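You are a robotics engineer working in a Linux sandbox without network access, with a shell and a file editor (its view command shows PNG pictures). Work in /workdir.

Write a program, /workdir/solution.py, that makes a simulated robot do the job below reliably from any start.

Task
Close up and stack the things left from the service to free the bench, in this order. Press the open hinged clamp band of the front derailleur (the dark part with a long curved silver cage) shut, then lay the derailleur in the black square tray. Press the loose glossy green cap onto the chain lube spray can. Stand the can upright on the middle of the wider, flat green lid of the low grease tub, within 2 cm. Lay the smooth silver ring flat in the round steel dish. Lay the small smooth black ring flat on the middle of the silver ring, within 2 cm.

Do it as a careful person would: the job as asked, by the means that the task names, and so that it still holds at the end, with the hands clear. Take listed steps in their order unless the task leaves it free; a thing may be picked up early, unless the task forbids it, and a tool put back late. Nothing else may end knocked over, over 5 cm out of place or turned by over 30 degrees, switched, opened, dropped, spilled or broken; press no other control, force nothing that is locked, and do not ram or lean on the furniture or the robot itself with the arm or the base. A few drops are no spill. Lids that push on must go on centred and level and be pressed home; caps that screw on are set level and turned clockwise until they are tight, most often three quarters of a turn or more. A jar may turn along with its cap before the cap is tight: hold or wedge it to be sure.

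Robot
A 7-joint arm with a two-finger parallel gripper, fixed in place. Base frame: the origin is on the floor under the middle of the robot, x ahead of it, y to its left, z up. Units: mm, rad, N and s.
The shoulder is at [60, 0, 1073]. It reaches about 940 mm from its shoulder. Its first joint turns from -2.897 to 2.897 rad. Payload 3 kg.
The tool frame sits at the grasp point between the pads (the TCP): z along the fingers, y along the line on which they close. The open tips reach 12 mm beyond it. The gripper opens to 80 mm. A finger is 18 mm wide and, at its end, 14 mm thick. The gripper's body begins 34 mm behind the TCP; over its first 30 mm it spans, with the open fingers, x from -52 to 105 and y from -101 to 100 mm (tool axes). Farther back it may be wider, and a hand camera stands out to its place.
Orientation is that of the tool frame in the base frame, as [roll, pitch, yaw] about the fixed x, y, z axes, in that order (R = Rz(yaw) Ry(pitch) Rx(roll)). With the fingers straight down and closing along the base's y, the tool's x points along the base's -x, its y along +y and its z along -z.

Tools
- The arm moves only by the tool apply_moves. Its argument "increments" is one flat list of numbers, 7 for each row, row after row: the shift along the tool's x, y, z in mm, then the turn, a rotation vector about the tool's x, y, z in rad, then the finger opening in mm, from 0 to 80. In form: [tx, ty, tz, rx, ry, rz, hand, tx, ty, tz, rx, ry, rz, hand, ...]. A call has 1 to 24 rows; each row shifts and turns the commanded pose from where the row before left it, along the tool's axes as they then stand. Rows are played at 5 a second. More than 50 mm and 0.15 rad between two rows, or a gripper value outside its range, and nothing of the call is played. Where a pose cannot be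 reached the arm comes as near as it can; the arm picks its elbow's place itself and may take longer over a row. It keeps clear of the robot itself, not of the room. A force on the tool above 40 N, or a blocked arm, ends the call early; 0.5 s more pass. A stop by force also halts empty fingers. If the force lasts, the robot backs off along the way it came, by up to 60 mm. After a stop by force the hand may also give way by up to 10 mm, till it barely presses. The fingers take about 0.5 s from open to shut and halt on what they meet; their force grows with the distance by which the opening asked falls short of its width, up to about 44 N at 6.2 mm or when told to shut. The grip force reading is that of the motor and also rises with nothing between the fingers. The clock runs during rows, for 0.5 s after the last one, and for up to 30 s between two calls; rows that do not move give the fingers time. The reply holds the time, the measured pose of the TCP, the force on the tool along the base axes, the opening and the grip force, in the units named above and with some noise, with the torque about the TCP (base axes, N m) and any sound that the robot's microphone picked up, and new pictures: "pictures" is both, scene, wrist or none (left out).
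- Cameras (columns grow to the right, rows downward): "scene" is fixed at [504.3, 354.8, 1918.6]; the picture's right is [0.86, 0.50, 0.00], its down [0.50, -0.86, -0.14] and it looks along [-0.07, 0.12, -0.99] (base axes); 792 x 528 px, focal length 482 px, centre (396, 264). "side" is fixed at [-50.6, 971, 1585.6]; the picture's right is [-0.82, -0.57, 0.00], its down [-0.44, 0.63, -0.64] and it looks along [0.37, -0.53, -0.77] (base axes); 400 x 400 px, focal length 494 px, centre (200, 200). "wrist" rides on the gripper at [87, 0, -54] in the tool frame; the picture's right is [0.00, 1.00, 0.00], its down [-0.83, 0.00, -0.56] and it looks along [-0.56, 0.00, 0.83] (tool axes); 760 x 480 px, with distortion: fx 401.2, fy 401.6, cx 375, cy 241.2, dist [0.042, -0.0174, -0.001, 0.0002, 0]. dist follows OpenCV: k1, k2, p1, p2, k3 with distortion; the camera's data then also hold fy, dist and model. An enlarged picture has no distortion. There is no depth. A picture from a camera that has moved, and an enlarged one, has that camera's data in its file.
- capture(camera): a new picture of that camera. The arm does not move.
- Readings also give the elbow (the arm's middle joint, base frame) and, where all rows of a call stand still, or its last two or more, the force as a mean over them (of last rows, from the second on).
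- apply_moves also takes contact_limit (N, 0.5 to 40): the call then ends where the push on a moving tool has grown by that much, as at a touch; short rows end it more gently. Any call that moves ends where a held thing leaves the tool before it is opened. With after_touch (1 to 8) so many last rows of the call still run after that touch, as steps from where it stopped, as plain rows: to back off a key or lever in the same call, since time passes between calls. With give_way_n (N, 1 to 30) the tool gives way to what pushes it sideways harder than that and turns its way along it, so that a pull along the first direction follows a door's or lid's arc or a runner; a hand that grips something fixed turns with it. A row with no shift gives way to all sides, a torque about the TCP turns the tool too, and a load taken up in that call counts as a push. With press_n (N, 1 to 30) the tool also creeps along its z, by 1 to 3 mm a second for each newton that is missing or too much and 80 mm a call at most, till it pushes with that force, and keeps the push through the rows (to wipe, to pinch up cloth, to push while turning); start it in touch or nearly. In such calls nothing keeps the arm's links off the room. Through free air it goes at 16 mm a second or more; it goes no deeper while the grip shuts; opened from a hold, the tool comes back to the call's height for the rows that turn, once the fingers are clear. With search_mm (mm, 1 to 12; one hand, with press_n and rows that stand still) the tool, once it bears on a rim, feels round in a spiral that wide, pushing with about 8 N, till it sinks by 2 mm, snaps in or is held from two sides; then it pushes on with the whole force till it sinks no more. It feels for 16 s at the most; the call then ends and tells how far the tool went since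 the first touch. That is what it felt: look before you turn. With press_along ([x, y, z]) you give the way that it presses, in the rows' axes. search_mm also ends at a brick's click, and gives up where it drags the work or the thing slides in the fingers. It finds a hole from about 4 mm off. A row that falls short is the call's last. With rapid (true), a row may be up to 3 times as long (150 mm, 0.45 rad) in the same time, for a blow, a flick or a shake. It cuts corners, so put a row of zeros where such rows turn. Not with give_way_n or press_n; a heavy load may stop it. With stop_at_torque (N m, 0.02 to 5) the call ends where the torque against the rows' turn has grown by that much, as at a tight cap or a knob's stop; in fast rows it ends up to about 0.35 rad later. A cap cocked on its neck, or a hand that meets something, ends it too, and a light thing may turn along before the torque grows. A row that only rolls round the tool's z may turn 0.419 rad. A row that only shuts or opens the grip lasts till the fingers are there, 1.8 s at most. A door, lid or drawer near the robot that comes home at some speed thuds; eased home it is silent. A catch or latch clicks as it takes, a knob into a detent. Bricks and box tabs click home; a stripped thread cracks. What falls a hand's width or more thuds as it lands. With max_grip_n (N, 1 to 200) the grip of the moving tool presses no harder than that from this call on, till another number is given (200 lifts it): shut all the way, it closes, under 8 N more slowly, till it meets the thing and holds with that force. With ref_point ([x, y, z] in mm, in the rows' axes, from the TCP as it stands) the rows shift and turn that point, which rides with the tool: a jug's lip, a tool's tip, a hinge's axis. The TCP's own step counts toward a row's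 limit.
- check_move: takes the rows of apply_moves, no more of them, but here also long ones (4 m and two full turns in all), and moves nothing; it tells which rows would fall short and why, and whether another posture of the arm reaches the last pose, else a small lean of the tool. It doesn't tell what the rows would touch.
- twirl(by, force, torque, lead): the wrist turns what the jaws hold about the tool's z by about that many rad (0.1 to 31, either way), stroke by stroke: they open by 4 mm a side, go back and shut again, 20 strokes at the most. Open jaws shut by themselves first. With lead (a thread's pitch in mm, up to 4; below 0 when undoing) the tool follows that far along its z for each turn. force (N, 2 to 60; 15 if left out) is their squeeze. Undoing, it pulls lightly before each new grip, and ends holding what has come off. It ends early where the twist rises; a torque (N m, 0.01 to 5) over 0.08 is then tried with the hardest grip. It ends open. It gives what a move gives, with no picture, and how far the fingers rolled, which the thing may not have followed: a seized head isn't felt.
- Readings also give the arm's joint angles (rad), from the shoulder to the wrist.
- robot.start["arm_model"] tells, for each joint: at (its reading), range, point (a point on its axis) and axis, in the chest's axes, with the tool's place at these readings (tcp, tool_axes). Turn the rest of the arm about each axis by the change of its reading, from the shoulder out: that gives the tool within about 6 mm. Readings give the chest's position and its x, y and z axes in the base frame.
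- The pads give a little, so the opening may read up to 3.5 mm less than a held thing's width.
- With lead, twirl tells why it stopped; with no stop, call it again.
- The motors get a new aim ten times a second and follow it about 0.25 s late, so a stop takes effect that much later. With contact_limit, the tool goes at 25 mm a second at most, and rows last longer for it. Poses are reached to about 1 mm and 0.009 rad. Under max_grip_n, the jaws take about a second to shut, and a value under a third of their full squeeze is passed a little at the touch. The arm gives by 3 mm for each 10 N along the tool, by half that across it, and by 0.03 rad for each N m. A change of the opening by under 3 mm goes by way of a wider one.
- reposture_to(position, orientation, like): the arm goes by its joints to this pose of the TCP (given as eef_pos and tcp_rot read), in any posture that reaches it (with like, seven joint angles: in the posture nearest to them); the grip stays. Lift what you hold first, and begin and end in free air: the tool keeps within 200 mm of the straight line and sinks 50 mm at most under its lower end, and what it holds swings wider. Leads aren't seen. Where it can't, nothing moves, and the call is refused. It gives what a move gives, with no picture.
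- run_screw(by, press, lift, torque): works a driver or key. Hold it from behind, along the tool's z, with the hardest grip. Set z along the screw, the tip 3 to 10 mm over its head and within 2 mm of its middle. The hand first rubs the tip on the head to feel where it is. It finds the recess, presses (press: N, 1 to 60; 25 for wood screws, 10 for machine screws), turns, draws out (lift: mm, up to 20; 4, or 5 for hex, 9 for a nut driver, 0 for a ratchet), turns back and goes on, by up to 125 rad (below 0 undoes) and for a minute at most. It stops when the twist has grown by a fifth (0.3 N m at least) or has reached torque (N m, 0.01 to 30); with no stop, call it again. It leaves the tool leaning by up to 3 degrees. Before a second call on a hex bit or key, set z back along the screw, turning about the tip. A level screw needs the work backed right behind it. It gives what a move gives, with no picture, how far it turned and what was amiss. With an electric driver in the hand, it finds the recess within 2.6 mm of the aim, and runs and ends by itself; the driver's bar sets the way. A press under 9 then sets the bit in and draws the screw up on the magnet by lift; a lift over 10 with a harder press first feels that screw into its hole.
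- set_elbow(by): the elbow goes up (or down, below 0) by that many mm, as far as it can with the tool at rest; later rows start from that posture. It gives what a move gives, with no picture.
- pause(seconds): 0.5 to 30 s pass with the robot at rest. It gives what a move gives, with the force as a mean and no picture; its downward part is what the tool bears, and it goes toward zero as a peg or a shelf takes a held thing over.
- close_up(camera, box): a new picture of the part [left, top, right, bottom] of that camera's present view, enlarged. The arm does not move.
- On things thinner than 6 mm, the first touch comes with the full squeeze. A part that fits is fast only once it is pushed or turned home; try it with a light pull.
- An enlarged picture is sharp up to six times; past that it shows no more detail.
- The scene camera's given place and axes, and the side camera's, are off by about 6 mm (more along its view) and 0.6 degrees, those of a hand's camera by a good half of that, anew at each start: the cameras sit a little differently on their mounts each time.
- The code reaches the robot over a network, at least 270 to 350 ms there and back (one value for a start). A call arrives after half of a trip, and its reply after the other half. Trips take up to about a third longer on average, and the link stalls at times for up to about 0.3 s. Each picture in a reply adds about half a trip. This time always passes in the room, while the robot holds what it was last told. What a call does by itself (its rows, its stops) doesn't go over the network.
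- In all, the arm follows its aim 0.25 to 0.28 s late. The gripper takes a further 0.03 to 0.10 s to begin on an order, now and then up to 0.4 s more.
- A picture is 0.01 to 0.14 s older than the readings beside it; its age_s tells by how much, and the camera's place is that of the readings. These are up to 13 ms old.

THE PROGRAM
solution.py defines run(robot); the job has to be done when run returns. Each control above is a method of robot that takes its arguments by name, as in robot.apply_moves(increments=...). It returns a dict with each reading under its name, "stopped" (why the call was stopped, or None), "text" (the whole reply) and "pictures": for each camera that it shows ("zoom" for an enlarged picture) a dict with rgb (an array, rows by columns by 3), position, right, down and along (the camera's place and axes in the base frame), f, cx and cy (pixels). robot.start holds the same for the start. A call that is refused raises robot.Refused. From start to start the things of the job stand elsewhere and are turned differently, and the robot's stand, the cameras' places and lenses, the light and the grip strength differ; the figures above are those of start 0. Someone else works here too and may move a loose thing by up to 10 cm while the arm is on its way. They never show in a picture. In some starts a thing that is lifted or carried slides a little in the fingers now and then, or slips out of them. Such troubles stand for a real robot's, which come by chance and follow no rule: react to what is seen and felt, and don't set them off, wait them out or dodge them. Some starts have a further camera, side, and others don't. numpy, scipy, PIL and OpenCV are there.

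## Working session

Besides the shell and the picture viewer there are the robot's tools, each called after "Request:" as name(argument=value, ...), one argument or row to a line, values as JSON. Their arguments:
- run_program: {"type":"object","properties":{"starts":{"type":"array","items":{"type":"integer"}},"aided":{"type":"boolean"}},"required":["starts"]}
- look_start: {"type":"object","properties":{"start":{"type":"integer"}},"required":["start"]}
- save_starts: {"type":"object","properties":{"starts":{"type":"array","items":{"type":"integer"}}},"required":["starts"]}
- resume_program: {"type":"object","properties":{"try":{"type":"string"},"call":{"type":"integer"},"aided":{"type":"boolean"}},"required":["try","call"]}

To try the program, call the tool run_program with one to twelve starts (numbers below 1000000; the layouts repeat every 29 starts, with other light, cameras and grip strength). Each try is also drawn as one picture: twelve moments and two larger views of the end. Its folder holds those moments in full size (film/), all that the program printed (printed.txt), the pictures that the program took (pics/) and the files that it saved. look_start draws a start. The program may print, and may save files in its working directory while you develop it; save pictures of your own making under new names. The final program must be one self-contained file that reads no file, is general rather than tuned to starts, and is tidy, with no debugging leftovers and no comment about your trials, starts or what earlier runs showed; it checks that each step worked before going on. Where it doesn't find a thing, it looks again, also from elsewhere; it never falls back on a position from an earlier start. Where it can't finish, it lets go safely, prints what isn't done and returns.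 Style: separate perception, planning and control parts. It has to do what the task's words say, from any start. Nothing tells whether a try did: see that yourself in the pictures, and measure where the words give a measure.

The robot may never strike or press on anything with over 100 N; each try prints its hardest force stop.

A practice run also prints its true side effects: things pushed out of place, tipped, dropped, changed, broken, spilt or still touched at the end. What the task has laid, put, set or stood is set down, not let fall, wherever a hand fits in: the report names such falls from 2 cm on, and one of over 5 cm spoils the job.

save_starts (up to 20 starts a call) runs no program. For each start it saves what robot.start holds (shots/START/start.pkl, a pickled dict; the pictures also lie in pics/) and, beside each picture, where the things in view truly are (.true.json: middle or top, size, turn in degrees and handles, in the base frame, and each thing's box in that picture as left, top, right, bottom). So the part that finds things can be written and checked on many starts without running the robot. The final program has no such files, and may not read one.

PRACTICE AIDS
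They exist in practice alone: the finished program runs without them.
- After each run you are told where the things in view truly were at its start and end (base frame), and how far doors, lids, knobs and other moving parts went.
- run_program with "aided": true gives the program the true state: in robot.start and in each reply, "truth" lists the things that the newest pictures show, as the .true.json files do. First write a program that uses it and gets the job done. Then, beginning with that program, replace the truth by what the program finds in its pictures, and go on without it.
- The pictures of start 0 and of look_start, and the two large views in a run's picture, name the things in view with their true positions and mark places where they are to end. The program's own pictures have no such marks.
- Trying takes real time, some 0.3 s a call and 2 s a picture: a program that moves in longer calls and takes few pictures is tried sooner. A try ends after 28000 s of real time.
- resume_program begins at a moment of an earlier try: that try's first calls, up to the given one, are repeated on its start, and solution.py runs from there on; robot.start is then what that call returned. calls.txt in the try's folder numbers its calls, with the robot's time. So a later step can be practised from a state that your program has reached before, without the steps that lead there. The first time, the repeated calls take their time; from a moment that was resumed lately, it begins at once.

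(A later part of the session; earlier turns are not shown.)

Request:
run_program(
  starts=[4,5,9,10,11,12,13,14,15,16],
  aided=true,
)

```text
start 4: the program ran to its end; ended at 442 s after 200 calls; force stops 0; side effects: none; picture: runs/014_start4/film.png
truly, at the start (base frame, mm): derailleur clamp band middle [517.0, 486.0, 798.0], turned to 100.0 degrees (shut 0.0, open 100.0); front derailleur middle [494.0, 448.0, 778.0], turned -173.0 degrees; gear tray top [718.0, 312.0, 763.0], turned 145.0 degrees; chain lube can middle [11.0, 847.0, 841.0], turned 28.0 degrees; grease tub lid middle [166.0, 746.0, 802.0], turned -45.0 degrees; headset cup middle [384.0, 395.0, 766.0], turned 43.0 degrees; parts dish top [215.0, 526.0, 774.0], turned -127.0 degrees; headset spacer middle [390.0, 573.0, 765.0], turned 163.0 degrees; derailleur cable arm middle [472.0, 363.0, 798.0], turned to -0.0 degrees (shut 0.0, open 25.0); derailleur cage middle [458.0, 458.0, 802.0], slid to -0.0 (shut 0.0, open 12.0); steel parts dish middle [215.0, 526.0, 781.0], turned -127.0 degrees; 16-tooth sprocket middle [559.0, 544.0, 761.0], turned -45.0 degrees; worn brake pad middle [473.0, 624.0, 765.0], turned -55.0 degrees
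truly, at the end (base frame, mm): derailleur clamp band middle [729.0, 306.0, 790.0], turned to 0.1 degrees (shut 0.0, open 100.0); front derailleur middle [705.0, 294.0, 782.0], turned -155.0 degrees; gear tray top [718.0, 312.0, 763.0], turned 145.0 degrees; chain lube can middle [165.0, 748.0, 890.0], turned -2.0 degrees; grease tub lid middle [166.0, 746.0, 802.0], turned -45.0 degrees; headset cup middle [214.0, 528.0, 780.0], turned 58.0 degrees; parts dish top [215.0, 526.0, 774.0], turned -127.0 degrees; headset spacer middle [213.0, 529.0, 791.0], turned 178.0 degrees; lid middle [165.0, 748.0, 962.0], turned -13.0 degrees; grease tub middle [166.0, 746.0, 782.0], turned -45.0 degrees; tyre lever middle [273.0, 856.0, 764.0], turned 39.0 degrees; tyre lever middle [251.0, 886.0, 764.0], turned 46.0 degrees; left pedal middle [389.0, 714.0, 772.0], turned -33.0 degrees; tyre lever middle [229.0, 916.0, 764.0], turned 53.0 degrees; steel parts dish middle [215.0, 526.0, 781.0], turned -127.0 degrees; bell lever middle [147.0, 950.0, 777.0], turned to -0.0 degrees (shut 0.0, open 20.0)
truly, parts that move: derailleur clamp band turns from 0 (shut) to 100 (open) degrees: 100 at the start, -0 to 100 on the way, 0.1 at the end; derailleur cable arm turns from 0 (shut) to 25 (open) degrees: -0 at the start, -0 to -0 on the way, -0 at the end; derailleur cage slides from 0 (shut) to 12 (open) mm: -0 at the start, -0 to -0 on the way, -0 at the end; left pedal spindle turns from 0 (shut) to 360 (open) degrees: -0 at the start, -0 to -0 on the way, -0 at the end; right pedal spindle turns from 0 (shut) to 360 (open) degrees: -0 at the start, -0 to -0 on the way, -0 at the end; kickstand foot slides from 0 (shut) to 40 (open) mm: 0 at the start, 0 to 0 on the way, 0 at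 the end; kickstand lock collar turns from 0 (shut) to 180 (open) degrees: -0 at the start, -0 to -0 on the way, -0 at the end; kickstand leg turns from 0 (shut) to 85 (open) degrees: 0 at the start, 0 to 0 on the way, 0 at the end
All steps are done.

start 5: the program ran to its end; ended at 493 s after 210 calls; force stops 0; side effects: none; picture: runs/014_start5/film.png
truly, at the start (base frame, mm): derailleur clamp band middle [650.0, 389.0, 798.0], turned to 100.0 degrees (shut 0.0, open 100.0); front derailleur middle [607.0, 376.0, 778.0], turned 145.0 degrees; gear tray top [799.0, 319.0, 763.0], turned -145.0 degrees; chain lube can middle [21.0, 803.0, 841.0], turned 5.0 degrees; grease tub lid middle [237.0, 746.0, 802.0], turned -45.0 degrees; headset cup middle [389.0, 365.0, 766.0], turned -134.0 degrees; parts dish top [341.0, 501.0, 774.0], turned 152.0 degrees; headset spacer middle [497.0, 353.0, 765.0], turned -170.0 degrees; steel parts dish middle [341.0, 501.0, 781.0], turned 152.0 degrees; derailleur cable arm middle [535.0, 327.0, 798.0], turned to -0.0 degrees (shut 0.0, open 25.0); derailleur cage middle [588.0, 407.0, 802.0], slid to -0.0 (shut 0.0, open 12.0)
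truly, at the end (base frame, mm): derailleur clamp band middle [631.0, 362.0, 786.0], turned to -0.0 degrees (shut 0.0, open 100.0); front derailleur middle [608.0, 377.0, 778.0], turned 146.0 degrees; gear tray top [799.0, 319.0, 763.0], turned -145.0 degrees; chain lube can middle [21.0, 803.0, 841.0], turned 5.0 degrees; grease tub lid middle [237.0, 746.0, 802.0], turned -45.0 degrees; headset cup middle [389.0, 365.0, 766.0], turned -134.0 degrees; parts dish top [341.0, 501.0, 774.0], turned 152.0 degrees; headset spacer middle [497.0, 353.0, 765.0], turned -170.0 degrees; derailleur cable arm middle [537.0, 326.0, 798.0], turned to -0.0 degrees (shut 0.0, open 25.0); derailleur cage middle [588.0, 408.0, 802.0], slid to -0.0 (shut 0.0, open 12.0); jockey wheel middle [742.0, 353.0, 767.0], turned -25.0 degrees; gear tray middle [799.0, 319.0, 777.0], turned -145.0 degrees; jockey wheel middle [796.0, 397.0, 767.0], turned -45.0 degrees; 16-tooth sprocket middle [629.0, 544.0, 761.0], turned -45.0 degrees; steel parts dish middle [341.0, 501.0, 781.0], turned 152.0 degrees; worn brake pad middle [543.0, 624.0, 765.0], turned -55.0 degrees
truly, parts that move: derailleur clamp band turns from 0 (shut) to 100 (open) degrees: 100 at the start, -0 to 100 on the way, -0 at the end; derailleur cable arm turns from 0 (shut) to 25 (open) degrees: -0 at the start, -0 to -0 on the way, -0 at the end; derailleur cage slides from 0 (shut) to 12 (open) mm: -0 at the start, -0 to -0 on the way, -0 at the end; left pedal spindle turns from 0 (shut) to 360 (open) degrees: -0 at the start, -0 to -0 on the way, -0 at the end; kickstand foot slides from 0 (shut) to 40 (open) mm: 0 at the start, 0 to 0 on the way, 0 at the end; kickstand lock collar turns from 0 (shut) to 180 (open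) degrees: -0 at the start, -0 to -0 on the way, -0 at the end
lay the derailleur in the tray: the arm cannot both take and place the derailleur
lay the derailleur in the tray: the arm cannot both take and place the derailleur
lay the derailleur in the tray: the arm cannot both take and place the derailleur
lay the derailleur in the tray: the arm cannot both take and place the derailleur
lay the derailleur in the tray: the arm cannot both take and place the derailleur
lay the derailleur in the tray: the arm cannot both take and place the derailleur
lay the derailleur in the tray: the arm cannot both take and place the derailleur
lay the derailleur in the tray: the arm cannot both take and place the derailleur
lay the derailleur in the tray: the arm cannot both take and place the derailleur
lay the derailleur in the tray: the arm cannot both take and place the derailleur
lay the derailleur in the tray: the arm cannot both take and place the derailleur
lay the derailleur in the tray: the arm cannot both take and place the derailleur
lay the derailleur in the tray: the arm cannot both take and place the derailleur
lay the derailleur in the tray: the arm cannot both take and place the derailleur
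lay the derailleur in the tray: the arm cannot both take and place the derailleur
lay the derailleur in the tray: the arm cannot both take and place the derailleur
lay the derailleur in the tray: the arm cannot both take and place the derailleur
Not done: lay the derailleur in the tray; press the cap onto the can; stand the can on the grease tub; lay the silver ring in the dish; lay the black ring on the silver ring

start 9: the program ran to its end; ended at 234 s after 114 calls; force stops 0; side effects: none; picture: runs/014_start9/film.png
truly, at the start (base frame, mm): derailleur clamp band middle [604.0, 461.0, 798.0], turned to 100.0 degrees (shut 0.0, open 100.0); front derailleur middle [566.0, 438.0, 778.0], turned 158.0 degrees; gear tray top [785.0, 344.0, 763.0], turned -158.0 degrees; chain lube can middle [152.0, 886.0, 841.0], turned 96.0 degrees; grease tub lid middle [237.0, 746.0, 802.0], turned -45.0 degrees; headset cup middle [465.0, 552.0, 766.0], turned -71.0 degrees; parts dish top [350.0, 612.0, 774.0], turned 134.0 degrees; headset spacer middle [343.0, 423.0, 765.0], turned 172.0 degrees; derailleur cable arm middle [506.0, 374.0, 798.0], turned to -0.0 degrees (shut 0.0, open 25.0)
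truly, at the end (base frame, mm): derailleur clamp band middle [604.0, 461.0, 798.0], turned to 100.0 degrees (shut 0.0, open 100.0); front derailleur middle [566.0, 438.0, 778.0], turned 158.0 degrees; gear tray top [785.0, 344.0, 763.0], turned -158.0 degrees; chain lube can middle [152.0, 886.0, 841.0], turned 96.0 degrees; grease tub lid middle [237.0, 746.0, 802.0], turned -45.0 degrees; headset cup middle [465.0, 552.0, 766.0], turned -71.0 degrees; parts dish top [350.0, 612.0, 774.0], turned 134.0 degrees; headset spacer middle [343.0, 423.0, 765.0], turned 172.0 degrees; derailleur cage middle [540.0, 464.0, 802.0], slid to -0.0 (shut 0.0, open 12.0); derailleur cable arm middle [506.0, 374.0, 798.0], turned to -0.0 degrees (shut 0.0, open 25.0); 16-tooth sprocket middle [629.0, 545.0, 761.0], turned -45.0 degrees; jockey wheel middle [736.0, 389.0, 767.0], turned -38.0 degrees; worn brake pad middle [543.0, 625.0, 765.0], turned -55.0 degrees; gear tray middle [785.0, 344.0, 777.0], turned -158.0 degrees; jockey wheel middle [799.0, 421.0, 767.0], turned -58.0 degrees; 18-tooth sprocket middle [689.0, 619.0, 761.0], turned -25.0 degrees
truly, parts that move: derailleur clamp band turns from 0 (shut) to 100 (open) degrees: 100 at the start, 100 to 100 on the way, 100 at the end; derailleur cable arm turns from 0 (shut) to 25 (open) degrees: -0 at the start, -0 to -0 on the way, -0 at the end; derailleur cage slides from 0 (shut) to 12 (open) mm: -0 at the start, -0 to -0 on the way, -0 at the end; left pedal spindle turns from 0 (shut) to 360 (open) degrees: -0 at the start, -0 to -0 on the way, -0 at the end
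press the clamp band shut: the arm fell short of its aim
press the clamp band shut: the arm fell short of its aim
press the clamp band shut: the arm fell short of its aim
press the clamp band shut: the arm fell short of its aim
press the clamp band shut: the arm fell short of its aim
press the clamp band shut: the arm fell short of its aim
press the clamp band shut: the arm fell short of its aim
press the clamp band shut: the arm fell short of its aim
press the clamp band shut: the arm fell short of its aim
press the clamp band shut: the arm fell short of its aim
press the clamp band shut: the arm fell short of its aim
press the clamp band shut: the arm fell short of its aim
press the clamp band shut: the arm fell short of its aim
press the clamp band shut: the arm fell short of its aim
press the clamp band shut: the arm fell short of its aim
press the clamp band shut: the arm fell short of its aim
press the clamp band shut: the arm fell short of its aim
press the clamp band shut: the arm fell short of its aim
Not done: press the clamp band shut; lay the derailleur in the tray; press the cap onto the can; stand the can on the grease tub; lay the silver ring in the dish; lay the black ring on the silver ring

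start 10: the program ran to its end; ended at 425 s after 192 calls; force stops 0; side effects: none; picture: runs/014_start10/film.png
truly, at the start (base frame, mm): derailleur clamp band middle [537.0, 387.0, 799.0], turned to 100.0 degrees (shut 0.0, open 100.0); front derailleur middle [538.0, 431.0, 779.0], turned 37.0 degrees; gear tray top [714.0, 334.0, 763.0], turned -69.0 degrees; chain lube can middle [142.0, 856.0, 841.0], turned -41.0 degrees; grease tub lid middle [202.0, 781.0, 802.0], turned -45.0 degrees; headset cup middle [398.0, 631.0, 766.0], turned 130.0 degrees; parts dish top [269.0, 551.0, 774.0], turned -54.0 degrees; headset spacer middle [393.0, 464.0, 765.0], turned 50.0 degrees; lid middle [120.0, 672.0, 783.0], turned -45.0 degrees; steel parts dish middle [269.0, 551.0, 781.0], turned -54.0 degrees
truly, at the end (base frame, mm): derailleur clamp band middle [724.0, 319.0, 790.0], turned to 0.0 degrees (shut 0.0, open 100.0); front derailleur middle [723.0, 346.0, 782.0], turned 91.0 degrees; gear tray top [714.0, 335.0, 763.0], turned -69.0 degrees; chain lube can middle [203.0, 783.0, 890.0], turned -56.0 degrees; grease tub lid middle [202.0, 781.0, 802.0], turned -45.0 degrees; headset cup middle [267.0, 553.0, 780.0], turned 131.0 degrees; parts dish top [269.0, 551.0, 774.0], turned -54.0 degrees; headset spacer middle [267.0, 556.0, 791.0], turned 65.0 degrees; lid middle [203.0, 783.0, 962.0], turned 14.0 degrees; grease tub middle [202.0, 781.0, 782.0], turned -45.0 degrees; left pedal middle [424.0, 750.0, 772.0], turned -33.0 degrees; steel parts dish middle [269.0, 551.0, 781.0], turned -54.0 degrees; tyre lever middle [308.0, 891.0, 764.0], turned 39.0 degrees; left pedal spindle middle [471.0, 719.0, 772.0], turned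 to -0.0 degrees (shut 0.0, open 360.0); tyre lever middle [286.0, 921.0, 764.0], turned 46.0 degrees; tyre lever middle [265.0, 951.0, 764.0], turned 53.0 degrees
truly, parts that move: derailleur clamp band turns from 0 (shut) to 100 (open) degrees: 100 at the start, -0 to 100 on the way, 0 at the end; derailleur cable arm turns from 0 (shut) to 25 (open) degrees: -0 at the start, -0 to -0 on the way, -0 at the end; left pedal spindle turns from 0 (shut) to 360 (open) degrees: -0 at the start, -0 to -0 on the way, -0 at the end; derailleur cage slides from 0 (shut) to 12 (open) mm: -0 at the start, -0 to -0 on the way, -0 at the end; kickstand foot slides from 0 (shut) to 40 (open) mm: 0 at the start, 0 to 0 on the way, 0 at the end; kickstand lock collar turns from 0 (shut) to 180 (open) degrees: -0 at the start, -0 to -0 on the way, -0 at the end; bell lever turns from 0 (shut) to 20 (open) degrees: -0 at the start, -0 to -0 on the way, -0 at the end; lamp key slides from 0 (shut) to 2 (open) mm: -0 at the start, -0 to -0 on the way, -0 at the end
All steps are done.

start 11: the program ran to its end; ended at 460 s after 163 calls; force stops 0; side effects: none; picture: runs/014_start11/film.png
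truly, at the start (base frame, mm): derailleur clamp band middle [639.0, -108.0, 798.0], turned to 100.0 degrees (shut 0.0, open 100.0); front derailleur middle [627.0, -65.0, 778.0], turned 53.0 degrees; gear tray top [767.0, -252.0, 763.0], turned -4.0 degrees; chain lube can middle [470.0, 676.0, 841.0], turned 86.0 degrees; grease tub lid middle [645.0, 410.0, 802.0], turned -90.0 degrees; headset cup middle [663.0, 168.0, 766.0], turned 158.0 degrees; parts dish top [519.0, 213.0, 774.0], turned 23.0 degrees; headset spacer middle [494.0, -33.0, 765.0], turned 73.0 degrees; lid middle [510.0, 390.0, 783.0], turned -90.0 degrees; steel parts dish middle [519.0, 213.0, 781.0], turned 23.0 degrees
truly, at the end (base frame, mm): derailleur clamp band middle [786.0, -220.0, 790.0], turned to -0.0 degrees (shut 0.0, open 100.0); front derailleur middle [767.0, -239.0, 782.0], turned -134.0 degrees; gear tray top [767.0, -252.0, 763.0], turned -4.0 degrees; chain lube can middle [470.0, 676.0, 841.0], turned 86.0 degrees; grease tub lid middle [645.0, 410.0, 802.0], turned -90.0 degrees; headset cup middle [663.0, 168.0, 766.0], turned 158.0 degrees; parts dish top [519.0, 213.0, 774.0], turned 23.0 degrees; headset spacer middle [494.0, -33.0, 765.0], turned 73.0 degrees; grease tub middle [645.0, 410.0, 782.0], turned -90.0 degrees; left pedal middle [780.0, 230.0, 772.0], turned -78.0 degrees; tyre lever middle [798.0, 412.0, 764.0], turned -6.0 degrees; tyre lever middle [804.0, 449.0, 764.0], turned 1.0 degrees; lid middle [510.0, 390.0, 783.0], turned -90.0 degrees; left pedal spindle middle [792.0, 175.0, 772.0], turned to -0.0 degrees (shut 0.0, open 360.0); tyre lever middle [810.0, 485.0, 764.0], turned 8.0 degrees; right pedal middle [890.0, 240.0, 772.0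], turned -98.0 degrees
truly, parts that move: derailleur clamp band turns from 0 (shut) to 100 (open) degrees: 100 at the start, -0 to 100 on the way, -0 at the end; derailleur cable arm turns from 0 (shut) to 25 (open) degrees: -0 at the start, -0 to -0 on the way, -0 at the end; derailleur cage slides from 0 (shut) to 12 (open) mm: -0 at the start, -0 to -0 on the way, -0 at the end; left pedal spindle turns from 0 (shut) to 360 (open) degrees: -0 at the start, -0 to -0 on the way, -0 at the end; kickstand foot slides from 0 (shut) to 40 (open) mm: 0 at the start, 0 to 0 on the way, 0 at the end; kickstand lock collar turns from 0 (shut) to 180 (open) degrees: -0 at the start, -0 to -0 on the way, -0 at the end; right pedal spindle turns from 0 (shut) to 360 (open) degrees: -0 at the start, -0 to -0 on the way, -0 at the end
press the cap onto the can: the arm fell short of its aim
press the cap onto the can: the arm fell short of its aim
press the cap onto the can: the arm fell short of its aim
press the cap onto the can: the arm fell short of its aim
press the cap onto the can: the arm fell short of its aim
press the cap onto the can: the arm fell short of its aim
press the cap onto the can: the arm fell short of its aim
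press the cap onto the can: the arm fell short of its aim
press the cap onto the can: the arm fell short of its aim
press the cap onto the can: the arm fell short of its aim
press the cap onto the can: the arm fell short of its aim
press the cap onto the can: the arm fell short of its aim
press the cap onto the can: the arm fell short of its aim
press the cap onto the can: the arm fell short of its aim
press the cap onto the can: the arm fell short of its aim
press the cap onto the can: the arm fell short of its aim
Not done: press the cap onto the can; stand the can on the grease tub; lay the silver ring in the dish; lay the black ring on the silver ring

start 12: the program ran to its end; ended at 402 s after 181 calls; force stops 0; side effects: none; picture: runs/014_start12/film.png
truly, at the start (base frame, mm): derailleur clamp band middle [598.0, 232.0, 798.0], turned to 100.0 degrees (shut 0.0, open 100.0); front derailleur middle [642.0, 234.0, 778.0], turned -50.0 degrees; gear tray top [834.0, 81.0, 763.0], turned -47.0 degrees; chain lube can middle [182.0, 687.0, 841.0], turned 140.0 degrees; grease tub lid middle [343.0, 499.0, 802.0], turned -45.0 degrees; headset cup middle [576.0, 281.0, 766.0], turned -36.0 degrees; parts dish top [406.0, 307.0, 774.0], turned 40.0 degrees; headset spacer middle [538.0, 173.0, 765.0], turned 50.0 degrees; derailleur cage middle [653.0, 198.0, 802.0], slid to -0.0 (shut 0.0, open 12.0); steel parts dish middle [406.0, 307.0, 781.0], turned 40.0 degrees; jockey wheel middle [757.0, 66.0, 767.0], turned 53.0 degrees; derailleur cable arm middle [726.0, 262.0, 798.0], turned to -0.0 degrees (shut 0.0, open 25.0); jockey wheel middle [809.0, 19.0, 767.0], turned 73.0 degrees
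truly, at the end (base frame, mm): derailleur clamp band middle [834.0, 111.0, 790.0], turned to -0.0 degrees (shut 0.0, open 100.0); front derailleur middle [844.0, 86.0, 782.0], turned -67.0 degrees; gear tray top [835.0, 81.0, 763.0], turned -47.0 degrees; chain lube can middle [343.0, 497.0, 890.0], turned 125.0 degrees; grease tub lid middle [343.0, 499.0, 802.0], turned -45.0 degrees; headset cup middle [409.0, 307.0, 780.0], turned -19.0 degrees; parts dish top [406.0, 307.0, 774.0], turned 40.0 degrees; headset spacer middle [413.0, 306.0, 791.0], turned 81.0 degrees; lid middle [343.0, 497.0, 962.0], turned -45.0 degrees; grease tub middle [343.0, 499.0, 782.0], turned -45.0 degrees; tyre lever middle [450.0, 608.0, 764.0], turned 39.0 degrees; tyre lever middle [428.0, 638.0, 764.0], turned 46.0 degrees; bell lever middle [324.0, 703.0, 777.0], turned to -0.0 degrees (shut 0.0, open 20.0); tyre lever middle [406.0, 668.0, 764.0], turned 53.0 degrees; steel parts dish middle [406.0, 307.0, 781.0], turned 40.0 degrees; bicycle bell middle [346.0, 749.0, 782.0], turned -25.0 degrees
truly, parts that move: derailleur clamp band turns from 0 (shut) to 100 (open) degrees: 100 at the start, -0 to 100 on the way, -0 at the end; derailleur cage slides from 0 (shut) to 12 (open) mm: -0 at the start, -0 to -0 on the way, -0 at the end; derailleur cable arm turns from 0 (shut) to 25 (open) degrees: -0 at the start, -0 to -0 on the way, -0 at the end; left pedal spindle turns from 0 (shut) to 360 (open) degrees: -0 at the start, -0 to -0 on the way, -0 at the end; bell lever turns from 0 (shut) to 20 (open) degrees: -0 at the start, -0 to -0 on the way, -0 at the end; right pedal spindle turns from 0 (shut) to 360 (open) degrees: -0 at the start, -0 to -0 on the way, -0 at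 the end; lamp key slides from 0 (shut) to 2 (open) mm: -0 at the start, -0 to -0 on the way, -0 at the end; kickstand foot slides from 0 (shut) to 40 (open) mm: 0 at the start, 0 to 0 on the way, 0 at the end
All steps are done.

start 13: the program ran to its end; ended at 409 s after 179 calls; force stops 0; side effects: none; picture: runs/014_start13/film.png
truly, at the start (base frame, mm): derailleur clamp band middle [514.0, 440.0, 798.0], turned to 100.0 degrees (shut 0.0, open 100.0); front derailleur middle [558.0, 445.0, 778.0], turned -45.0 degrees; gear tray top [753.0, 405.0, 763.0], turned -43.0 degrees; chain lube can middle [92.0, 771.0, 841.0], turned 29.0 degrees; grease tub lid middle [237.0, 817.0, 802.0], turned -45.0 degrees; headset cup middle [523.0, 559.0, 766.0], turned 39.0 degrees; parts dish top [362.0, 657.0, 774.0], turned -19.0 degrees; headset spacer middle [474.0, 477.0, 765.0], turned 13.0 degrees; lid middle [155.0, 707.0, 783.0], turned -45.0 degrees
truly, at the end (base frame, mm): derailleur clamp band middle [738.0, 412.0, 790.0], turned to -0.0 degrees (shut 0.0, open 100.0); front derailleur middle [764.0, 420.0, 782.0], turned 17.0 degrees; gear tray top [754.0, 406.0, 763.0], turned -43.0 degrees; chain lube can middle [238.0, 819.0, 890.0], turned 75.0 degrees; grease tub lid middle [237.0, 817.0, 802.0], turned -45.0 degrees; headset cup middle [365.0, 655.0, 780.0], turned 54.0 degrees; parts dish top [362.0, 657.0, 774.0], turned -19.0 degrees; headset spacer middle [367.0, 653.0, 791.0], turned 28.0 degrees; lid middle [238.0, 819.0, 962.0], turned -44.0 degrees; grease tub middle [237.0, 817.0, 782.0], turned -45.0 degrees; steel parts dish middle [362.0, 657.0, 781.0], turned -19.0 degrees; tyre lever middle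 [343.0, 926.0, 764.0], turned 39.0 degrees; tyre lever middle [321.0, 956.0, 764.0], turned 46.0 degrees; left pedal middle [459.0, 785.0, 772.0], turned -33.0 degrees; bell lever middle [218.0, 1021.0, 777.0], turned to -0.0 degrees (shut 0.0, open 20.0); tyre lever middle [300.0, 987.0, 764.0], turned 53.0 degrees
truly, parts that move: derailleur clamp band turns from 0 (shut) to 100 (open) degrees: 100 at the start, -0 to 100 on the way, -0 at the end; derailleur cage slides from 0 (shut) to 12 (open) mm: -0 at the start, -0 to -0 on the way, -0 at the end; derailleur cable arm turns from 0 (shut) to 25 (open) degrees: -0 at the start, -0 to -0 on the way, -0 at the end; left pedal spindle turns from 0 (shut) to 360 (open) degrees: -0 at the start, -0 to -0 on the way, -0 at the end; kickstand foot slides from 0 (shut) to 40 (open) mm: 0 at the start, 0 to 0 on the way, 0 at the end; kickstand lock collar turns from 0 (shut) to 180 (open) degrees: -0 at the start, -0 to -0 on the way, -0 at the end; bell lever turns from 0 (shut) to 20 (open) degrees: -0 at the start, -0 to -0 on the way, -0 at the end; right pedal spindle turns from 0 (shut) to 360 (open) degrees: -0 at the start, -0 to -0 on the way, -0 at the end
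All steps are done.

start 14: the program ran to its end; ended at 399 s after 183 calls; force stops 0; side effects: none; picture: runs/014_start14/film.png
truly, at the start (base frame, mm): derailleur clamp band middle [722.0, -79.0, 798.0], turned to 100.0 degrees (shut 0.0, open 100.0); front derailleur middle [683.0, -57.0, 778.0], turned 98.0 degrees; gear tray top [753.0, -237.0, 763.0], turned 89.0 degrees; chain lube can middle [527.0, 605.0, 841.0], turned -121.0 degrees; grease tub lid middle [695.0, 460.0, 802.0], turned -90.0 degrees; headset cup middle [533.0, -44.0, 766.0], turned -131.0 degrees; parts dish top [634.0, 269.0, 774.0], turned 107.0 degrees; headset spacer middle [592.0, 114.0, 765.0], turned 63.0 degrees; steel parts dish middle [634.0, 269.0, 781.0], turned 107.0 degrees; lid middle [560.0, 440.0, 783.0], turned -90.0 degrees; derailleur cable arm middle [598.0, -37.0, 798.0], turned to -0.0 degrees (shut 0.0, open 25.0); grease tub middle [695.0, 460.0, 782.0], turned -90.0 degrees; derailleur cage middle [693.0, -22.0, 802.0], slid to -0.0 (shut 0.0, open 12.0)
truly, at the end (base frame, mm): derailleur clamp band middle [742.0, -239.0, 790.0], turned to 0.2 degrees (shut 0.0, open 100.0); front derailleur middle [716.0, -229.0, 782.0], turned 159.0 degrees; gear tray top [753.0, -237.0, 763.0], turned 89.0 degrees; chain lube can middle [695.0, 460.0, 890.0], turned -105.0 degrees; grease tub lid middle [695.0, 460.0, 802.0], turned -90.0 degrees; headset cup middle [631.0, 269.0, 780.0], turned -102.0 degrees; parts dish top [634.0, 269.0, 774.0], turned 108.0 degrees; headset spacer middle [629.0, 272.0, 791.0], turned 77.0 degrees; lid middle [695.0, 460.0, 962.0], turned -59.0 degrees; grease tub middle [695.0, 460.0, 782.0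], turned -90.0 degrees; tyre lever middle [848.0, 462.0, 764.0], turned -6.0 degrees; steel parts dish middle [634.0, 269.0, 781.0], turned 108.0 degrees; tyre lever middle [854.0, 499.0, 764.0], turned 1.0 degrees; tyre lever middle [860.0, 535.0, 764.0], turned 8.0 degrees; bell lever middle [826.0, 618.0, 777.0], turned to -0.0 degrees (shut 0.0, open 20.0); left pedal middle [830.0, 280.0, 772.0], turned -78.0 degrees
truly, parts that move: derailleur clamp band turns from 0 (shut) to 100 (open) degrees: 100 at the start, -0 to 100 on the way, 0.2 at the end; derailleur cable arm turns from 0 (shut) to 25 (open) degrees: -0 at the start, -0 to -0 on the way, -0 at the end; derailleur cage slides from 0 (shut) to 12 (open) mm: -0 at the start, -0 to -0 on the way, -0 at the end; left pedal spindle turns from 0 (shut) to 360 (open) degrees: -0 at the start, -0 to -0 on the way, -0 at the end; kickstand foot slides from 0 (shut) to 40 (open) mm: 0 at the start, 0 to 0 on the way, 0 at the end; kickstand lock collar turns from 0 (shut) to 180 (open) degrees: -0 at the start, -0 to -0 on the way, -0 at the end; bell lever turns from 0 (shut) to 20 (open) degrees: -0 at the start, -0 to -0 on the way, -0 at the end
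All steps are done.

start 15: the program ran to its end; ended at 526 s after 180 calls; force stops 0; side effects: none; picture: runs/014_start15/film.png
truly, at the start (base frame, mm): derailleur clamp band middle [556.0, -48.0, 798.0], turned to 100.0 degrees (shut 0.0, open 100.0); front derailleur middle [569.0, -90.0, 778.0], turned -125.0 degrees; gear tray top [655.0, -253.0, 763.0], turned -91.0 degrees; chain lube can middle [561.0, 649.0, 841.0], turned 159.0 degrees; grease tub lid middle [645.0, 410.0, 802.0], turned -90.0 degrees; headset cup middle [545.0, 10.0, 766.0], turned 169.0 degrees; parts dish top [539.0, 245.0, 774.0], turned -22.0 degrees; headset spacer middle [576.0, 89.0, 765.0], turned 155.0 degrees; lid middle [510.0, 390.0, 783.0], turned -90.0 degrees; steel parts dish middle [539.0, 245.0, 781.0], turned -22.0 degrees
truly, at the end (base frame, mm): derailleur clamp band middle [682.0, -257.0, 790.0], turned to 0.3 degrees (shut 0.0, open 100.0); front derailleur middle [659.0, -242.0, 782.0], turned 148.0 degrees; gear tray top [655.0, -253.0, 763.0], turned -91.0 degrees; chain lube can middle [561.0, 649.0, 841.0], turned 159.0 degrees; grease tub lid middle [645.0, 410.0, 802.0], turned -90.0 degrees; headset cup middle [545.0, 10.0, 766.0], turned 169.0 degrees; parts dish top [539.0, 245.0, 774.0], turned -22.0 degrees; headset spacer middle [576.0, 89.0, 765.0], turned 155.0 degrees; grease tub middle [645.0, 410.0, 782.0], turned -90.0 degrees; tyre lever middle [798.0, 412.0, 764.0], turned -6.0 degrees; tyre lever middle [804.0, 448.0, 764.0], turned 1.0 degrees; lid middle [510.0, 390.0, 783.0], turned -90.0 degrees; tyre lever middle [810.0, 485.0, 764.0], turned 8.0 degrees; left pedal middle [780.0, 230.0, 772.0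], turned -78.0 degrees; bell lever middle [776.0, 567.0, 777.0], turned to -0.0 degrees (shut 0.0, open 20.0); steel parts dish middle [539.0, 245.0, 781.0], turned -22.0 degrees
truly, parts that move: derailleur clamp band turns from 0 (shut) to 100 (open) degrees: 100 at the start, -0 to 100 on the way, 0.3 at the end; left pedal spindle turns from 0 (shut) to 360 (open) degrees: -0 at the start, -0 to -0 on the way, -0 at the end; derailleur cage slides from 0 (shut) to 12 (open) mm: -0 at the start, -0 to -0 on the way, -0 at the end; right pedal spindle turns from 0 (shut) to 360 (open) degrees: -0 at the start, -0 to -0 on the way, -0 at the end; derailleur cable arm turns from 0 (shut) to 25 (open) degrees: -0 at the start, -0 to -0 on the way, -0 at the end; kickstand foot slides from 0 (shut) to 40 (open) mm: 0 at the start, 0 to 0 on the way, 0 at the end; kickstand lock collar turns from 0 (shut) to 180 (open) degrees: -0 at the start, -0 to -0 on the way, -0 at the end; bell lever turns from 0 (shut) to 20 (open) degrees: -0 at the start, -0 to -0 on the way, -0 at the end
press the cap onto the can: the arm fell short of its aim
press the cap onto the can: the arm fell short of its aim
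press the cap onto the can: the arm fell short of its aim
press the cap onto the can: the arm fell short of its aim
press the cap onto the can: the arm fell short of its aim
press the cap onto the can: the arm fell short of its aim
press the cap onto the can: the arm fell short of its aim
press the cap onto the can: the arm fell short of its aim
press the cap onto the can: the arm fell short of its aim
press the cap onto the can: the arm fell short of its aim
press the cap onto the can: the arm fell short of its aim
press the cap onto the can: the arm fell short of its aim
press the cap onto the can: the arm fell short of its aim
press the cap onto the can: the arm fell short of its aim
press the cap onto the can: the arm fell short of its aim
press the cap onto the can: the arm fell short of its aim
Not done: press the cap onto the can; stand the can on the grease tub; lay the silver ring in the dish; lay the black ring on the silver ring

start 16: the program ran to its end; ended at 432 s after 201 calls; force stops 0; side effects: none; picture: runs/014_start16/film.png
truly, at the start (base frame, mm): derailleur clamp band middle [504.0, 368.0, 798.0], turned to 100.0 degrees (shut 0.0, open 100.0); front derailleur middle [544.0, 350.0, 778.0], turned -77.0 degrees; gear tray top [764.0, 284.0, 763.0], turned -145.0 degrees; chain lube can middle [86.0, 793.0, 841.0], turned -174.0 degrees; grease tub lid middle [202.0, 711.0, 802.0], turned -45.0 degrees; headset cup middle [483.0, 460.0, 766.0], turned 128.0 degrees; parts dish top [275.0, 544.0, 774.0], turned 105.0 degrees; headset spacer middle [420.0, 489.0, 765.0], turned -31.0 degrees; derailleur cage middle [538.0, 314.0, 802.0], slid to -0.0 (shut 0.0, open 12.0); derailleur cable arm middle [631.0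, 338.0, 798.0], turned to -0.0 degrees (shut 0.0, open 25.0)
truly, at the end (base frame, mm): derailleur clamp band middle [752.0, 272.0, 790.0], turned to -0.0 degrees (shut 0.0, open 100.0); front derailleur middle [779.0, 279.0, 782.0], turned 14.0 degrees; gear tray top [765.0, 284.0, 763.0], turned -145.0 degrees; chain lube can middle [206.0, 713.0, 890.0], turned 172.0 degrees; grease tub lid middle [202.0, 711.0, 802.0], turned -45.0 degrees; headset cup middle [278.0, 544.0, 780.0], turned 129.0 degrees; parts dish top [275.0, 544.0, 774.0], turned 105.0 degrees; headset spacer middle [280.0, 542.0, 791.0], turned -16.0 degrees; lid middle [206.0, 713.0, 962.0], turned 165.0 degrees; grease tub middle [202.0, 711.0, 782.0], turned -45.0 degrees; steel parts dish middle [275.0, 544.0, 781.0], turned 105.0 degrees; tyre lever middle [308.0, 820.0, 764.0], turned 39.0 degrees; tyre lever middle [286.0, 850.0, 764.0], turned 46.0 degrees; tyre lever middle [265.0, 880.0, 764.0], turned 53.0 degrees; left pedal middle [424.0, 679.0, 772.0], turned -33.0 degrees; bell lever middle [183.0, 915.0, 777.0], turned to -0.0 degrees (shut 0.0, open 20.0)
truly, parts that move: derailleur clamp band turns from 0 (shut) to 100 (open) degrees: 100 at the start, -0 to 100 on the way, -0 at the end; derailleur cage slides from 0 (shut) to 12 (open) mm: -0 at the start, -0 to -0 on the way, -0 at the end; derailleur cable arm turns from 0 (shut) to 25 (open) degrees: -0 at the start, -0 to -0 on the way, -0 at the end; left pedal spindle turns from 0 (shut) to 360 (open) degrees: -0 at the start, -0 to -0 on the way, -0 at the end; right pedal spindle turns from 0 (shut) to 360 (open) degrees: -0 at the start, -0 to -0 on the way, -0 at the end; kickstand foot slides from 0 (shut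) to 40 (open) mm: 0 at the start, 0 to 0 on the way, 0 at the end; kickstand lock collar turns from 0 (shut) to 180 (open) degrees: -0 at the start, -0 to -0 on the way, -0 at the end; bell lever turns from 0 (shut) to 20 (open) degrees: -0 at the start, -0 to -0 on the way, -0 at the end
All steps are done.
```

```bash
cd /workdir && python dev/sum.py 014 | cut -c1-170 | awk '{k=$0; sub(/^#[0-9]+ +[0-9]+ /,"",k); if(k==p && k ~ /PRINT/) next; p=k; print}' | grep -v " end$" | head -90; for s in 9 11 15; do echo == $s; grep -m1 -B9 "fell short" runs/014_start$s/log.txt | cut -c1-170; done
```

```text
== 014_start10
#16    96 calibrate ('[0.6 -2.8 1.2]', '[0.0020 -0.0024 0.0016]', '758.91')
#36    137 seen black tray [712.0 339.1 758.9] yaw 111 tilt 0 match 0.73 share 1.00 err [-2.0 5.1]
#50    184 seen black tray [711.3 341.6 758.9] yaw 111 tilt 0 match 0.69 share 0.39 err [-2.7 7.6]
#66    215 seen spray can [140.5 860.0 758.9] yaw 0 tilt 0 match 0.75 share 1.00 err [-1.5 4.0]
#192   408 PRINT All steps are done.
== 014_start11
#17    97 calibrate ('[-0.1 1.4 2.6]', '[0.0053 -0.0031 -0.0026]', '759.58')
#47    176 band truth 1.3
#53    190 band truth -0.0
#61    201 #61 apply 24 t165 [768.6 255.8 1025.7] F [-0.3 -1.3 0.1] op 25.7 out of reach, approached as far as the arm can: row 22 (row 22: joint 1 at its end (1 is at th
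#62    201 #62 apply 16 t166 [763.8 263.3 1025.3] F [-0.1 0.2 0.0] op 25.7 out of reach, approached as far as the arm can: row 1 (row 1: joint 1 at its end (1 is at the s
#62    201 PRINT press the cap onto the can: the arm fell short of its aim
#67    214 #67 apply 24 t183 [734.7 300.3 1027.4] F [0.7 1.0 -0.7] op 25.7 out of reach, approached as far as the arm can: row 23 (row 23: joint 1 at its end (1 is at the
#68    214 #68 apply 16 t184 [733.4 301.7 1027.3] F [-0.5 0.1 -0.7] op 25.7 out of reach, approached as far as the arm can: row 1 (row 1: joint 1 at its end (1 is at the 
#68    214 PRINT press the cap onto the can: the arm fell short of its aim
#73    227 #73 apply 24 t202 [718.8 319.4 1025.9] F [-0.1 -0.1 0.3] op 25.7 out of reach, approached as far as the arm can: row 23 (row 23: joint 1 at its end (1 is at th
#74    228 #74 apply 15 t203 [717.8 320.6 1026.0] F [-0.1 -1.3 0.1] op 25.7 out of reach, approached as far as the arm can: row 1 (row 1: joint 1 at its end (1 is at the 
#74    228 PRINT press the cap onto the can: the arm fell short of its aim
#79    245 #79 apply 24 t220 [711.5 325.1 1024.1] F [-0.2 -0.2 0.0] op 25.7 out of reach, approached as far as the arm can: row 23 (row 23: joint 1 at its end (1 is at th
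#80    246 #80 apply 15 t221 [711.5 325.7 1024.2] F [-0.4 0.5 -0.6] op 25.7 out of reach, approached as far as the arm can: row 1 (row 1: joint 1 at its end (1 is at the 
#80    246 PRINT press the cap onto the can: the arm fell short of its aim
#87    263 #87 apply 24 t240 [703.3 334.2 1025.2] F [-0.2 -0.7 0.4] op 25.7 out of reach, approached as far as the arm can: row 23 (row 23: joint 1 at its end (1 is at th
#88    264 #88 apply 15 t241 [703.0 335.8 1024.6] F [-0.1 1.1 0.0] op 25.7 out of reach, approached as far as the arm can: row 1 (row 1: joint 1 at its end (1 is at the s
#88    264 PRINT press the cap onto the can: the arm fell short of its aim
#93    275 #93 apply 24 t258 [702.6 335.5 1023.2] F [0.3 0.0 -0.1] op 25.7 out of reach, approached as far as the arm can: row 23 (row 23: joint 1 at its end (1 is at the
#94    276 #94 apply 15 t259 [701.6 335.9 1022.9] F [0.0 -0.1 0.4] op 25.7 out of reach, approached as far as the arm can: row 1 (row 1: joint 1 at its end (1 is at the s
#94    276 PRINT press the cap onto the can: the arm fell short of its aim
#100   285 #100 apply 24 t278 [703.3 333.9 1025.9] F [0.8 0.3 -0.2] op 25.7 out of reach, approached as far as the arm can: row 23 (row 23: joint 1 at its end (1 is at th
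#101   286 #101 apply 15 t279 [701.7 336.9 1025.9] F [-1.2 0.2 0.3] op 25.7 out of reach, approached as far as the arm can: row 1 (row 1: joint 1 at its end (1 is at the 
#101   286 PRINT press the cap onto the can: the arm fell short of its aim
#106   296 #106 apply 24 t298 [703.6 332.4 1025.8] F [-0.7 -0.1 0.3] op 25.7 out of reach, approached as far as the arm can: row 23 (row 23: joint 1 at its end (1 is at t
#107   296 #107 apply 15 t300 [701.7 336.1 1025.6] F [0.2 -1.3 -0.6] op 25.7 out of reach, approached as far as the arm can: row 1 (row 1: joint 1 at its end (1 is at the
#107   296 PRINT press the cap onto the can: the arm fell short of its aim
#112   305 #112 apply 24 t317 [708.1 329.1 1023.1] F [0.1 0.3 1.0] op 25.7 out of reach, approached as far as the arm can: row 23 (row 23: joint 1 at its end (1 is at the
#113   306 #113 apply 15 t318 [707.7 329.8 1023.0] F [-0.2 -0.1 0.5] op 25.7 out of reach, approached as far as the arm can: row 1 (row 1: joint 1 at its end (1 is at the
#113   306 PRINT press the cap onto the can: the arm fell short of its aim
#119   317 #119 apply 24 t337 [707.5 330.5 1020.9] F [0.2 0.4 0.1] op 25.7 out of reach, approached as far as the arm can: row 23 (row 23: joint 1 at its end (1 is at the
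#120   317 #120 apply 15 t338 [707.2 331.0 1020.9] F [-0.2 0.1 0.3] op 25.7 out of reach, approached as far as the arm can: row 1 (row 1: joint 1 at its end (1 is at the 
#120   317 PRINT press the cap onto the can: the arm fell short of its aim
#126   328 #126 apply 24 t356 [707.5 330.0 1021.6] F [0.1 -0.7 0.0] op 25.7 out of reach, approached as far as the arm can: row 23 (row 23: joint 1 at its end (1 is at th
#127   328 #127 apply 15 t358 [706.4 330.6 1021.6] F [0.3 -0.6 -0.6] op 25.7 out of reach, approached as far as the arm can: row 1 (row 1: joint 1 at its end (1 is at the
#127   328 PRINT press the cap onto the can: the arm fell short of its aim
#133   340 #133 apply 24 t376 [706.2 331.6 1022.3] F [-0.6 0.4 0.3] op 25.7 out of reach, approached as far as the arm can: row 23 (row 23: joint 1 at its end (1 is at th
#134   341 #134 apply 15 t377 [705.2 332.1 1022.2] F [0.9 0.7 1.1] op 25.7 out of reach, approached as far as the arm can: row 1 (row 1: joint 1 at its end (1 is at the s
#134   341 PRINT press the cap onto the can: the arm fell short of its aim
#140   349 #140 apply 24 t395 [708.2 329.0 1028.0] F [0.2 1.1 0.7] op 25.7 out of reach, approached as far as the arm can: row 23 (row 23: joint 1 at its end (1 is at the
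#141   350 #141 apply 15 t396 [707.9 330.0 1028.0] F [0.1 0.1 -0.2] op 25.7 out of reach, approached as far as the arm can: row 1 (row 1: joint 1 at its end (1 is at the 
#141   350 PRINT press the cap onto the can: the arm fell short of its aim
#146   359 #146 apply 24 t413 [712.8 323.8 1023.2] F [0.4 -0.1 0.2] op 25.7 out of reach, approached as far as the arm can: row 23 (row 23: joint 1 at its end (1 is at th
#147   359 #147 apply 15 t414 [706.3 332.5 1022.8] F [-0.7 0.0 0.1] op 25.7 out of reach, approached as far as the arm can: row 1 (row 1: joint 1 at its end (1 is at the 
#147   359 PRINT press the cap onto the can: the arm fell short of its aim
#153   371 #153 apply 24 t433 [708.9 327.4 1020.3] F [0.2 -0.6 -0.5] op 25.7 out of reach, approached as far as the arm can: row 23 (row 23: joint 1 at its end (1 is at t
#154   371 #154 apply 15 t434 [708.7 328.5 1020.2] F [0.4 -0.8 0.1] op 25.7 out of reach, approached as far as the arm can: row 1 (row 1: joint 1 at its end (1 is at the 
#154   371 PRINT press the cap onto the can: the arm fell short of its aim
#160   381 #160 apply 24 t453 [705.2 332.4 1029.0] F [0.3 -0.4 0.6] op 25.7 out of reach, approached as far as the arm can: row 23 (row 23: joint 1 at its end (1 is at th
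#161   382 #161 apply 15 t454 [703.4 335.2 1028.9] F [0.5 0.0 0.0] op 25.7 out of reach, approached as far as the arm can: row 1 (row 1: joint 1 at its end (1 is at the s
#161   382 PRINT press the cap onto the can: the arm fell short of its aim
#163   384 PRINT Not done: press the cap onto the can; stand the can on the grease tub; lay the silver ring in the dish; lay the black ring on the silver ring
== 014_start12
#17    94 calibrate ('[-1.5 -2.9 -0.5]', '[0.0033 0.0013 0.0036]', '759.77')
#118   290 held capped spray can shift [-2.7 -1.0 4.0] turn 0.000 match 0.67 -> 0.86
#164   350 held black ring shift [-3.4 -0.4 0.5] turn 0.000 match 0.48 -> 0.86
#171   359 seen black ring [410.6 307.0 784.8] yaw 0 tilt 0 match 0.69 share 1.00 err [-2.4 1.0]
#176   366 band 5
#181   379 PRINT All steps are done.
== 014_start13
#17    83 calibrate ('[1.8 -0.6 -1.6]', '[-0.0013 -0.0014 0.0049]', '759.78')
#46    169 band truth 1.3
#52    181 band truth 0.0
#79    231 held green cap shift [-3.1 -0.1 0.3] turn 0.000 match 0.39 -> 0.97
#104   271 held capped spray can shift [-3.5 -0.2 1.2] turn 0.000 match 0.23 -> 0.87
#179   371 PRINT All steps are done.
== 014_start14
#17    95 calibrate ('[0.9 -1.7 -5.0]', '[0.0017 -0.0003 -0.0023]', '759.52')
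#178   376 band 5
#183   386 PRINT All steps are done.
== 014_start15
#16    97 calibrate ('[-2.3 -2.2 3.0]', '[-0.0036 -0.0008 -0.0025]', '759.71')
#66    215 #66 apply 13 t181 [695.1 386.2 1023.6] F [0.0 -0.3 0.5] op 25.8 out of reach, approached as far as the arm can: row 3 (row 3: joint 1 at its end (1 is at the s
#66    215 PRINT press the cap onto the can: the arm fell short of its aim
#74    234 #74 apply 13 t205 [688.3 392.3 1028.5] F [-0.6 0.1 0.5] op 25.8 out of reach, approached as far as the arm can: row 3 (row 3: joint 1 at its end (1 is at the s
#74    234 PRINT press the cap onto the can: the arm fell short of its aim
#81    251 #81 apply 13 t226 [691.5 388.2 1026.8] F [0.0 1.1 0.7] op 25.8 out of reach, approached as far as the arm can: row 3 (row 3: joint 1 at its end (1 is at the sh
#81    251 PRINT press the cap onto the can: the arm fell short of its aim
#88    267 #88 apply 13 t249 [700.5 379.9 1022.9] F [-0.1 0.0 0.0] op 25.8 out of reach, approached as far as the arm can: row 3 (row 3: joint 1 at its end (1 is at the s
#88    267 PRINT press the cap onto the can: the arm fell short of its aim
#97    279 #97 apply 13 t273 [694.4 384.8 1027.4] F [-0.5 0.7 0.5] op 25.8 out of reach, approached as far as the arm can: row 3 (row 3: joint 1 at its end (1 is at the s
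#97    279 PRINT press the cap onto the can: the arm fell short of its aim
#104   290 #104 apply 13 t295 [688.0 391.7 1021.9] F [-0.3 -0.2 -0.6] op 25.8 out of reach, approached as far as the arm can: row 3 (row 3: joint 1 at its end (1 is at th
== 9
   82 #17 capture wrist
   84    calibrate ('[1.4 0.3 0.2]', '[0.0027 -0.0016 0.0008]', '759.08')
   84    plan 0.00 [593.26 0.70 1024.08 0.00 0.00 -0.08]
   85 #18 apply  8  t56 [514.0 381.0 1021.5] F [-0.3 0.3 0.0] op 80.0  
   85 #19 apply  1  t57 [512.3 384.5 1024.5] F [-0.5 0.9 -1.0] op 80.0  
   86 #20 capture wrist
   90    seen derailleur [567.4 436.2 759.1] yaw 159 tilt 0 match 0.88 share 1.00 err [1.4 -1.8]
   90    plan 0.06 [725.40 0.71 825.59 0.00 0.00 -0.49]
   91 #21 apply  5  t61 [564.1 431.1 1023.0] F [1.4 0.1 0.0] op 0.0  out of reach, approached as far as the arm can: row 3 (row 3: joint 1 at its end (1 is at the shoulde
   91 PRINT press the clamp band shut: the arm fell short of its aim
== 11
  192    plan 0.14 [753.18 -0.42 1024.58 0.00 0.00 -1.73]
  193 #57 apply  5  t153 [773.5 -209.8 1025.2] F [0.6 0.1 0.7] op 25.7  
  194 #58 apply 13  t156 [750.7 -305.2 1023.3] F [0.5 0.4 0.2] op 25.7  
  195 #59 apply  1  t157 [749.3 -304.0 1024.1] F [0.0 0.4 0.8] op 25.7  
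  196 #60 capture wrist
  198    seen derailleur [766.2 -239.4 763.1] yaw -133 tilt 0 match 0.89 share 1.00 err [-0.8 -0.4]
  198    plan 0.17 [751.37 1.00 1024.58 0.00 0.00 -0.58]
  201 #61 apply 24  t165 [768.6 255.8 1025.7] F [-0.3 -1.3 0.1] op 25.7  out of reach, approached as far as the arm can: row 22 (row 22: joint 1 at its end (1 is at the s
  201 #62 apply 16  t166 [763.8 263.3 1025.3] F [-0.1 0.2 0.0] op 25.7  out of reach, approached as far as the arm can: row 1 (row 1: joint 1 at its end (1 is at the shou
  201 PRINT press the cap onto the can: the arm fell short of its aim
== 15
  202    plan 0.02 [622.54 -0.49 1024.71 0.00 0.00 -1.27]
  203 #61 apply  5  t167 [689.3 -244.3 1023.8] F [-0.6 0.0 -0.7] op 25.8  
  204 #62 apply  4  t169 [611.3 -291.4 1026.2] F [0.1 -0.3 0.4] op 25.8  
  204 #63 apply  1  t170 [609.6 -291.3 1024.4] F [-0.1 0.0 0.4] op 25.8  
  205 #64 capture wrist
  209    seen derailleur [659.6 -243.1 763.2] yaw 149 tilt 0 match 0.91 share 1.00 err [0.6 -1.1]
  210    plan 0.54 [771.87 0.80 1024.71 0.22 -0.13 -1.04]
  213 #65 apply 24  t179 [722.6 312.1 1023.3] F [0.4 0.5 -0.5] op 25.8  
  215 #66 apply 13  t181 [695.1 386.2 1023.6] F [0.0 -0.3 0.5] op 25.8  out of reach, approached as far as the arm can: row 3 (row 3: joint 1 at its end (1 is at the shou
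  215 PRINT press the cap onto the can: the arm fell short of its aim
```

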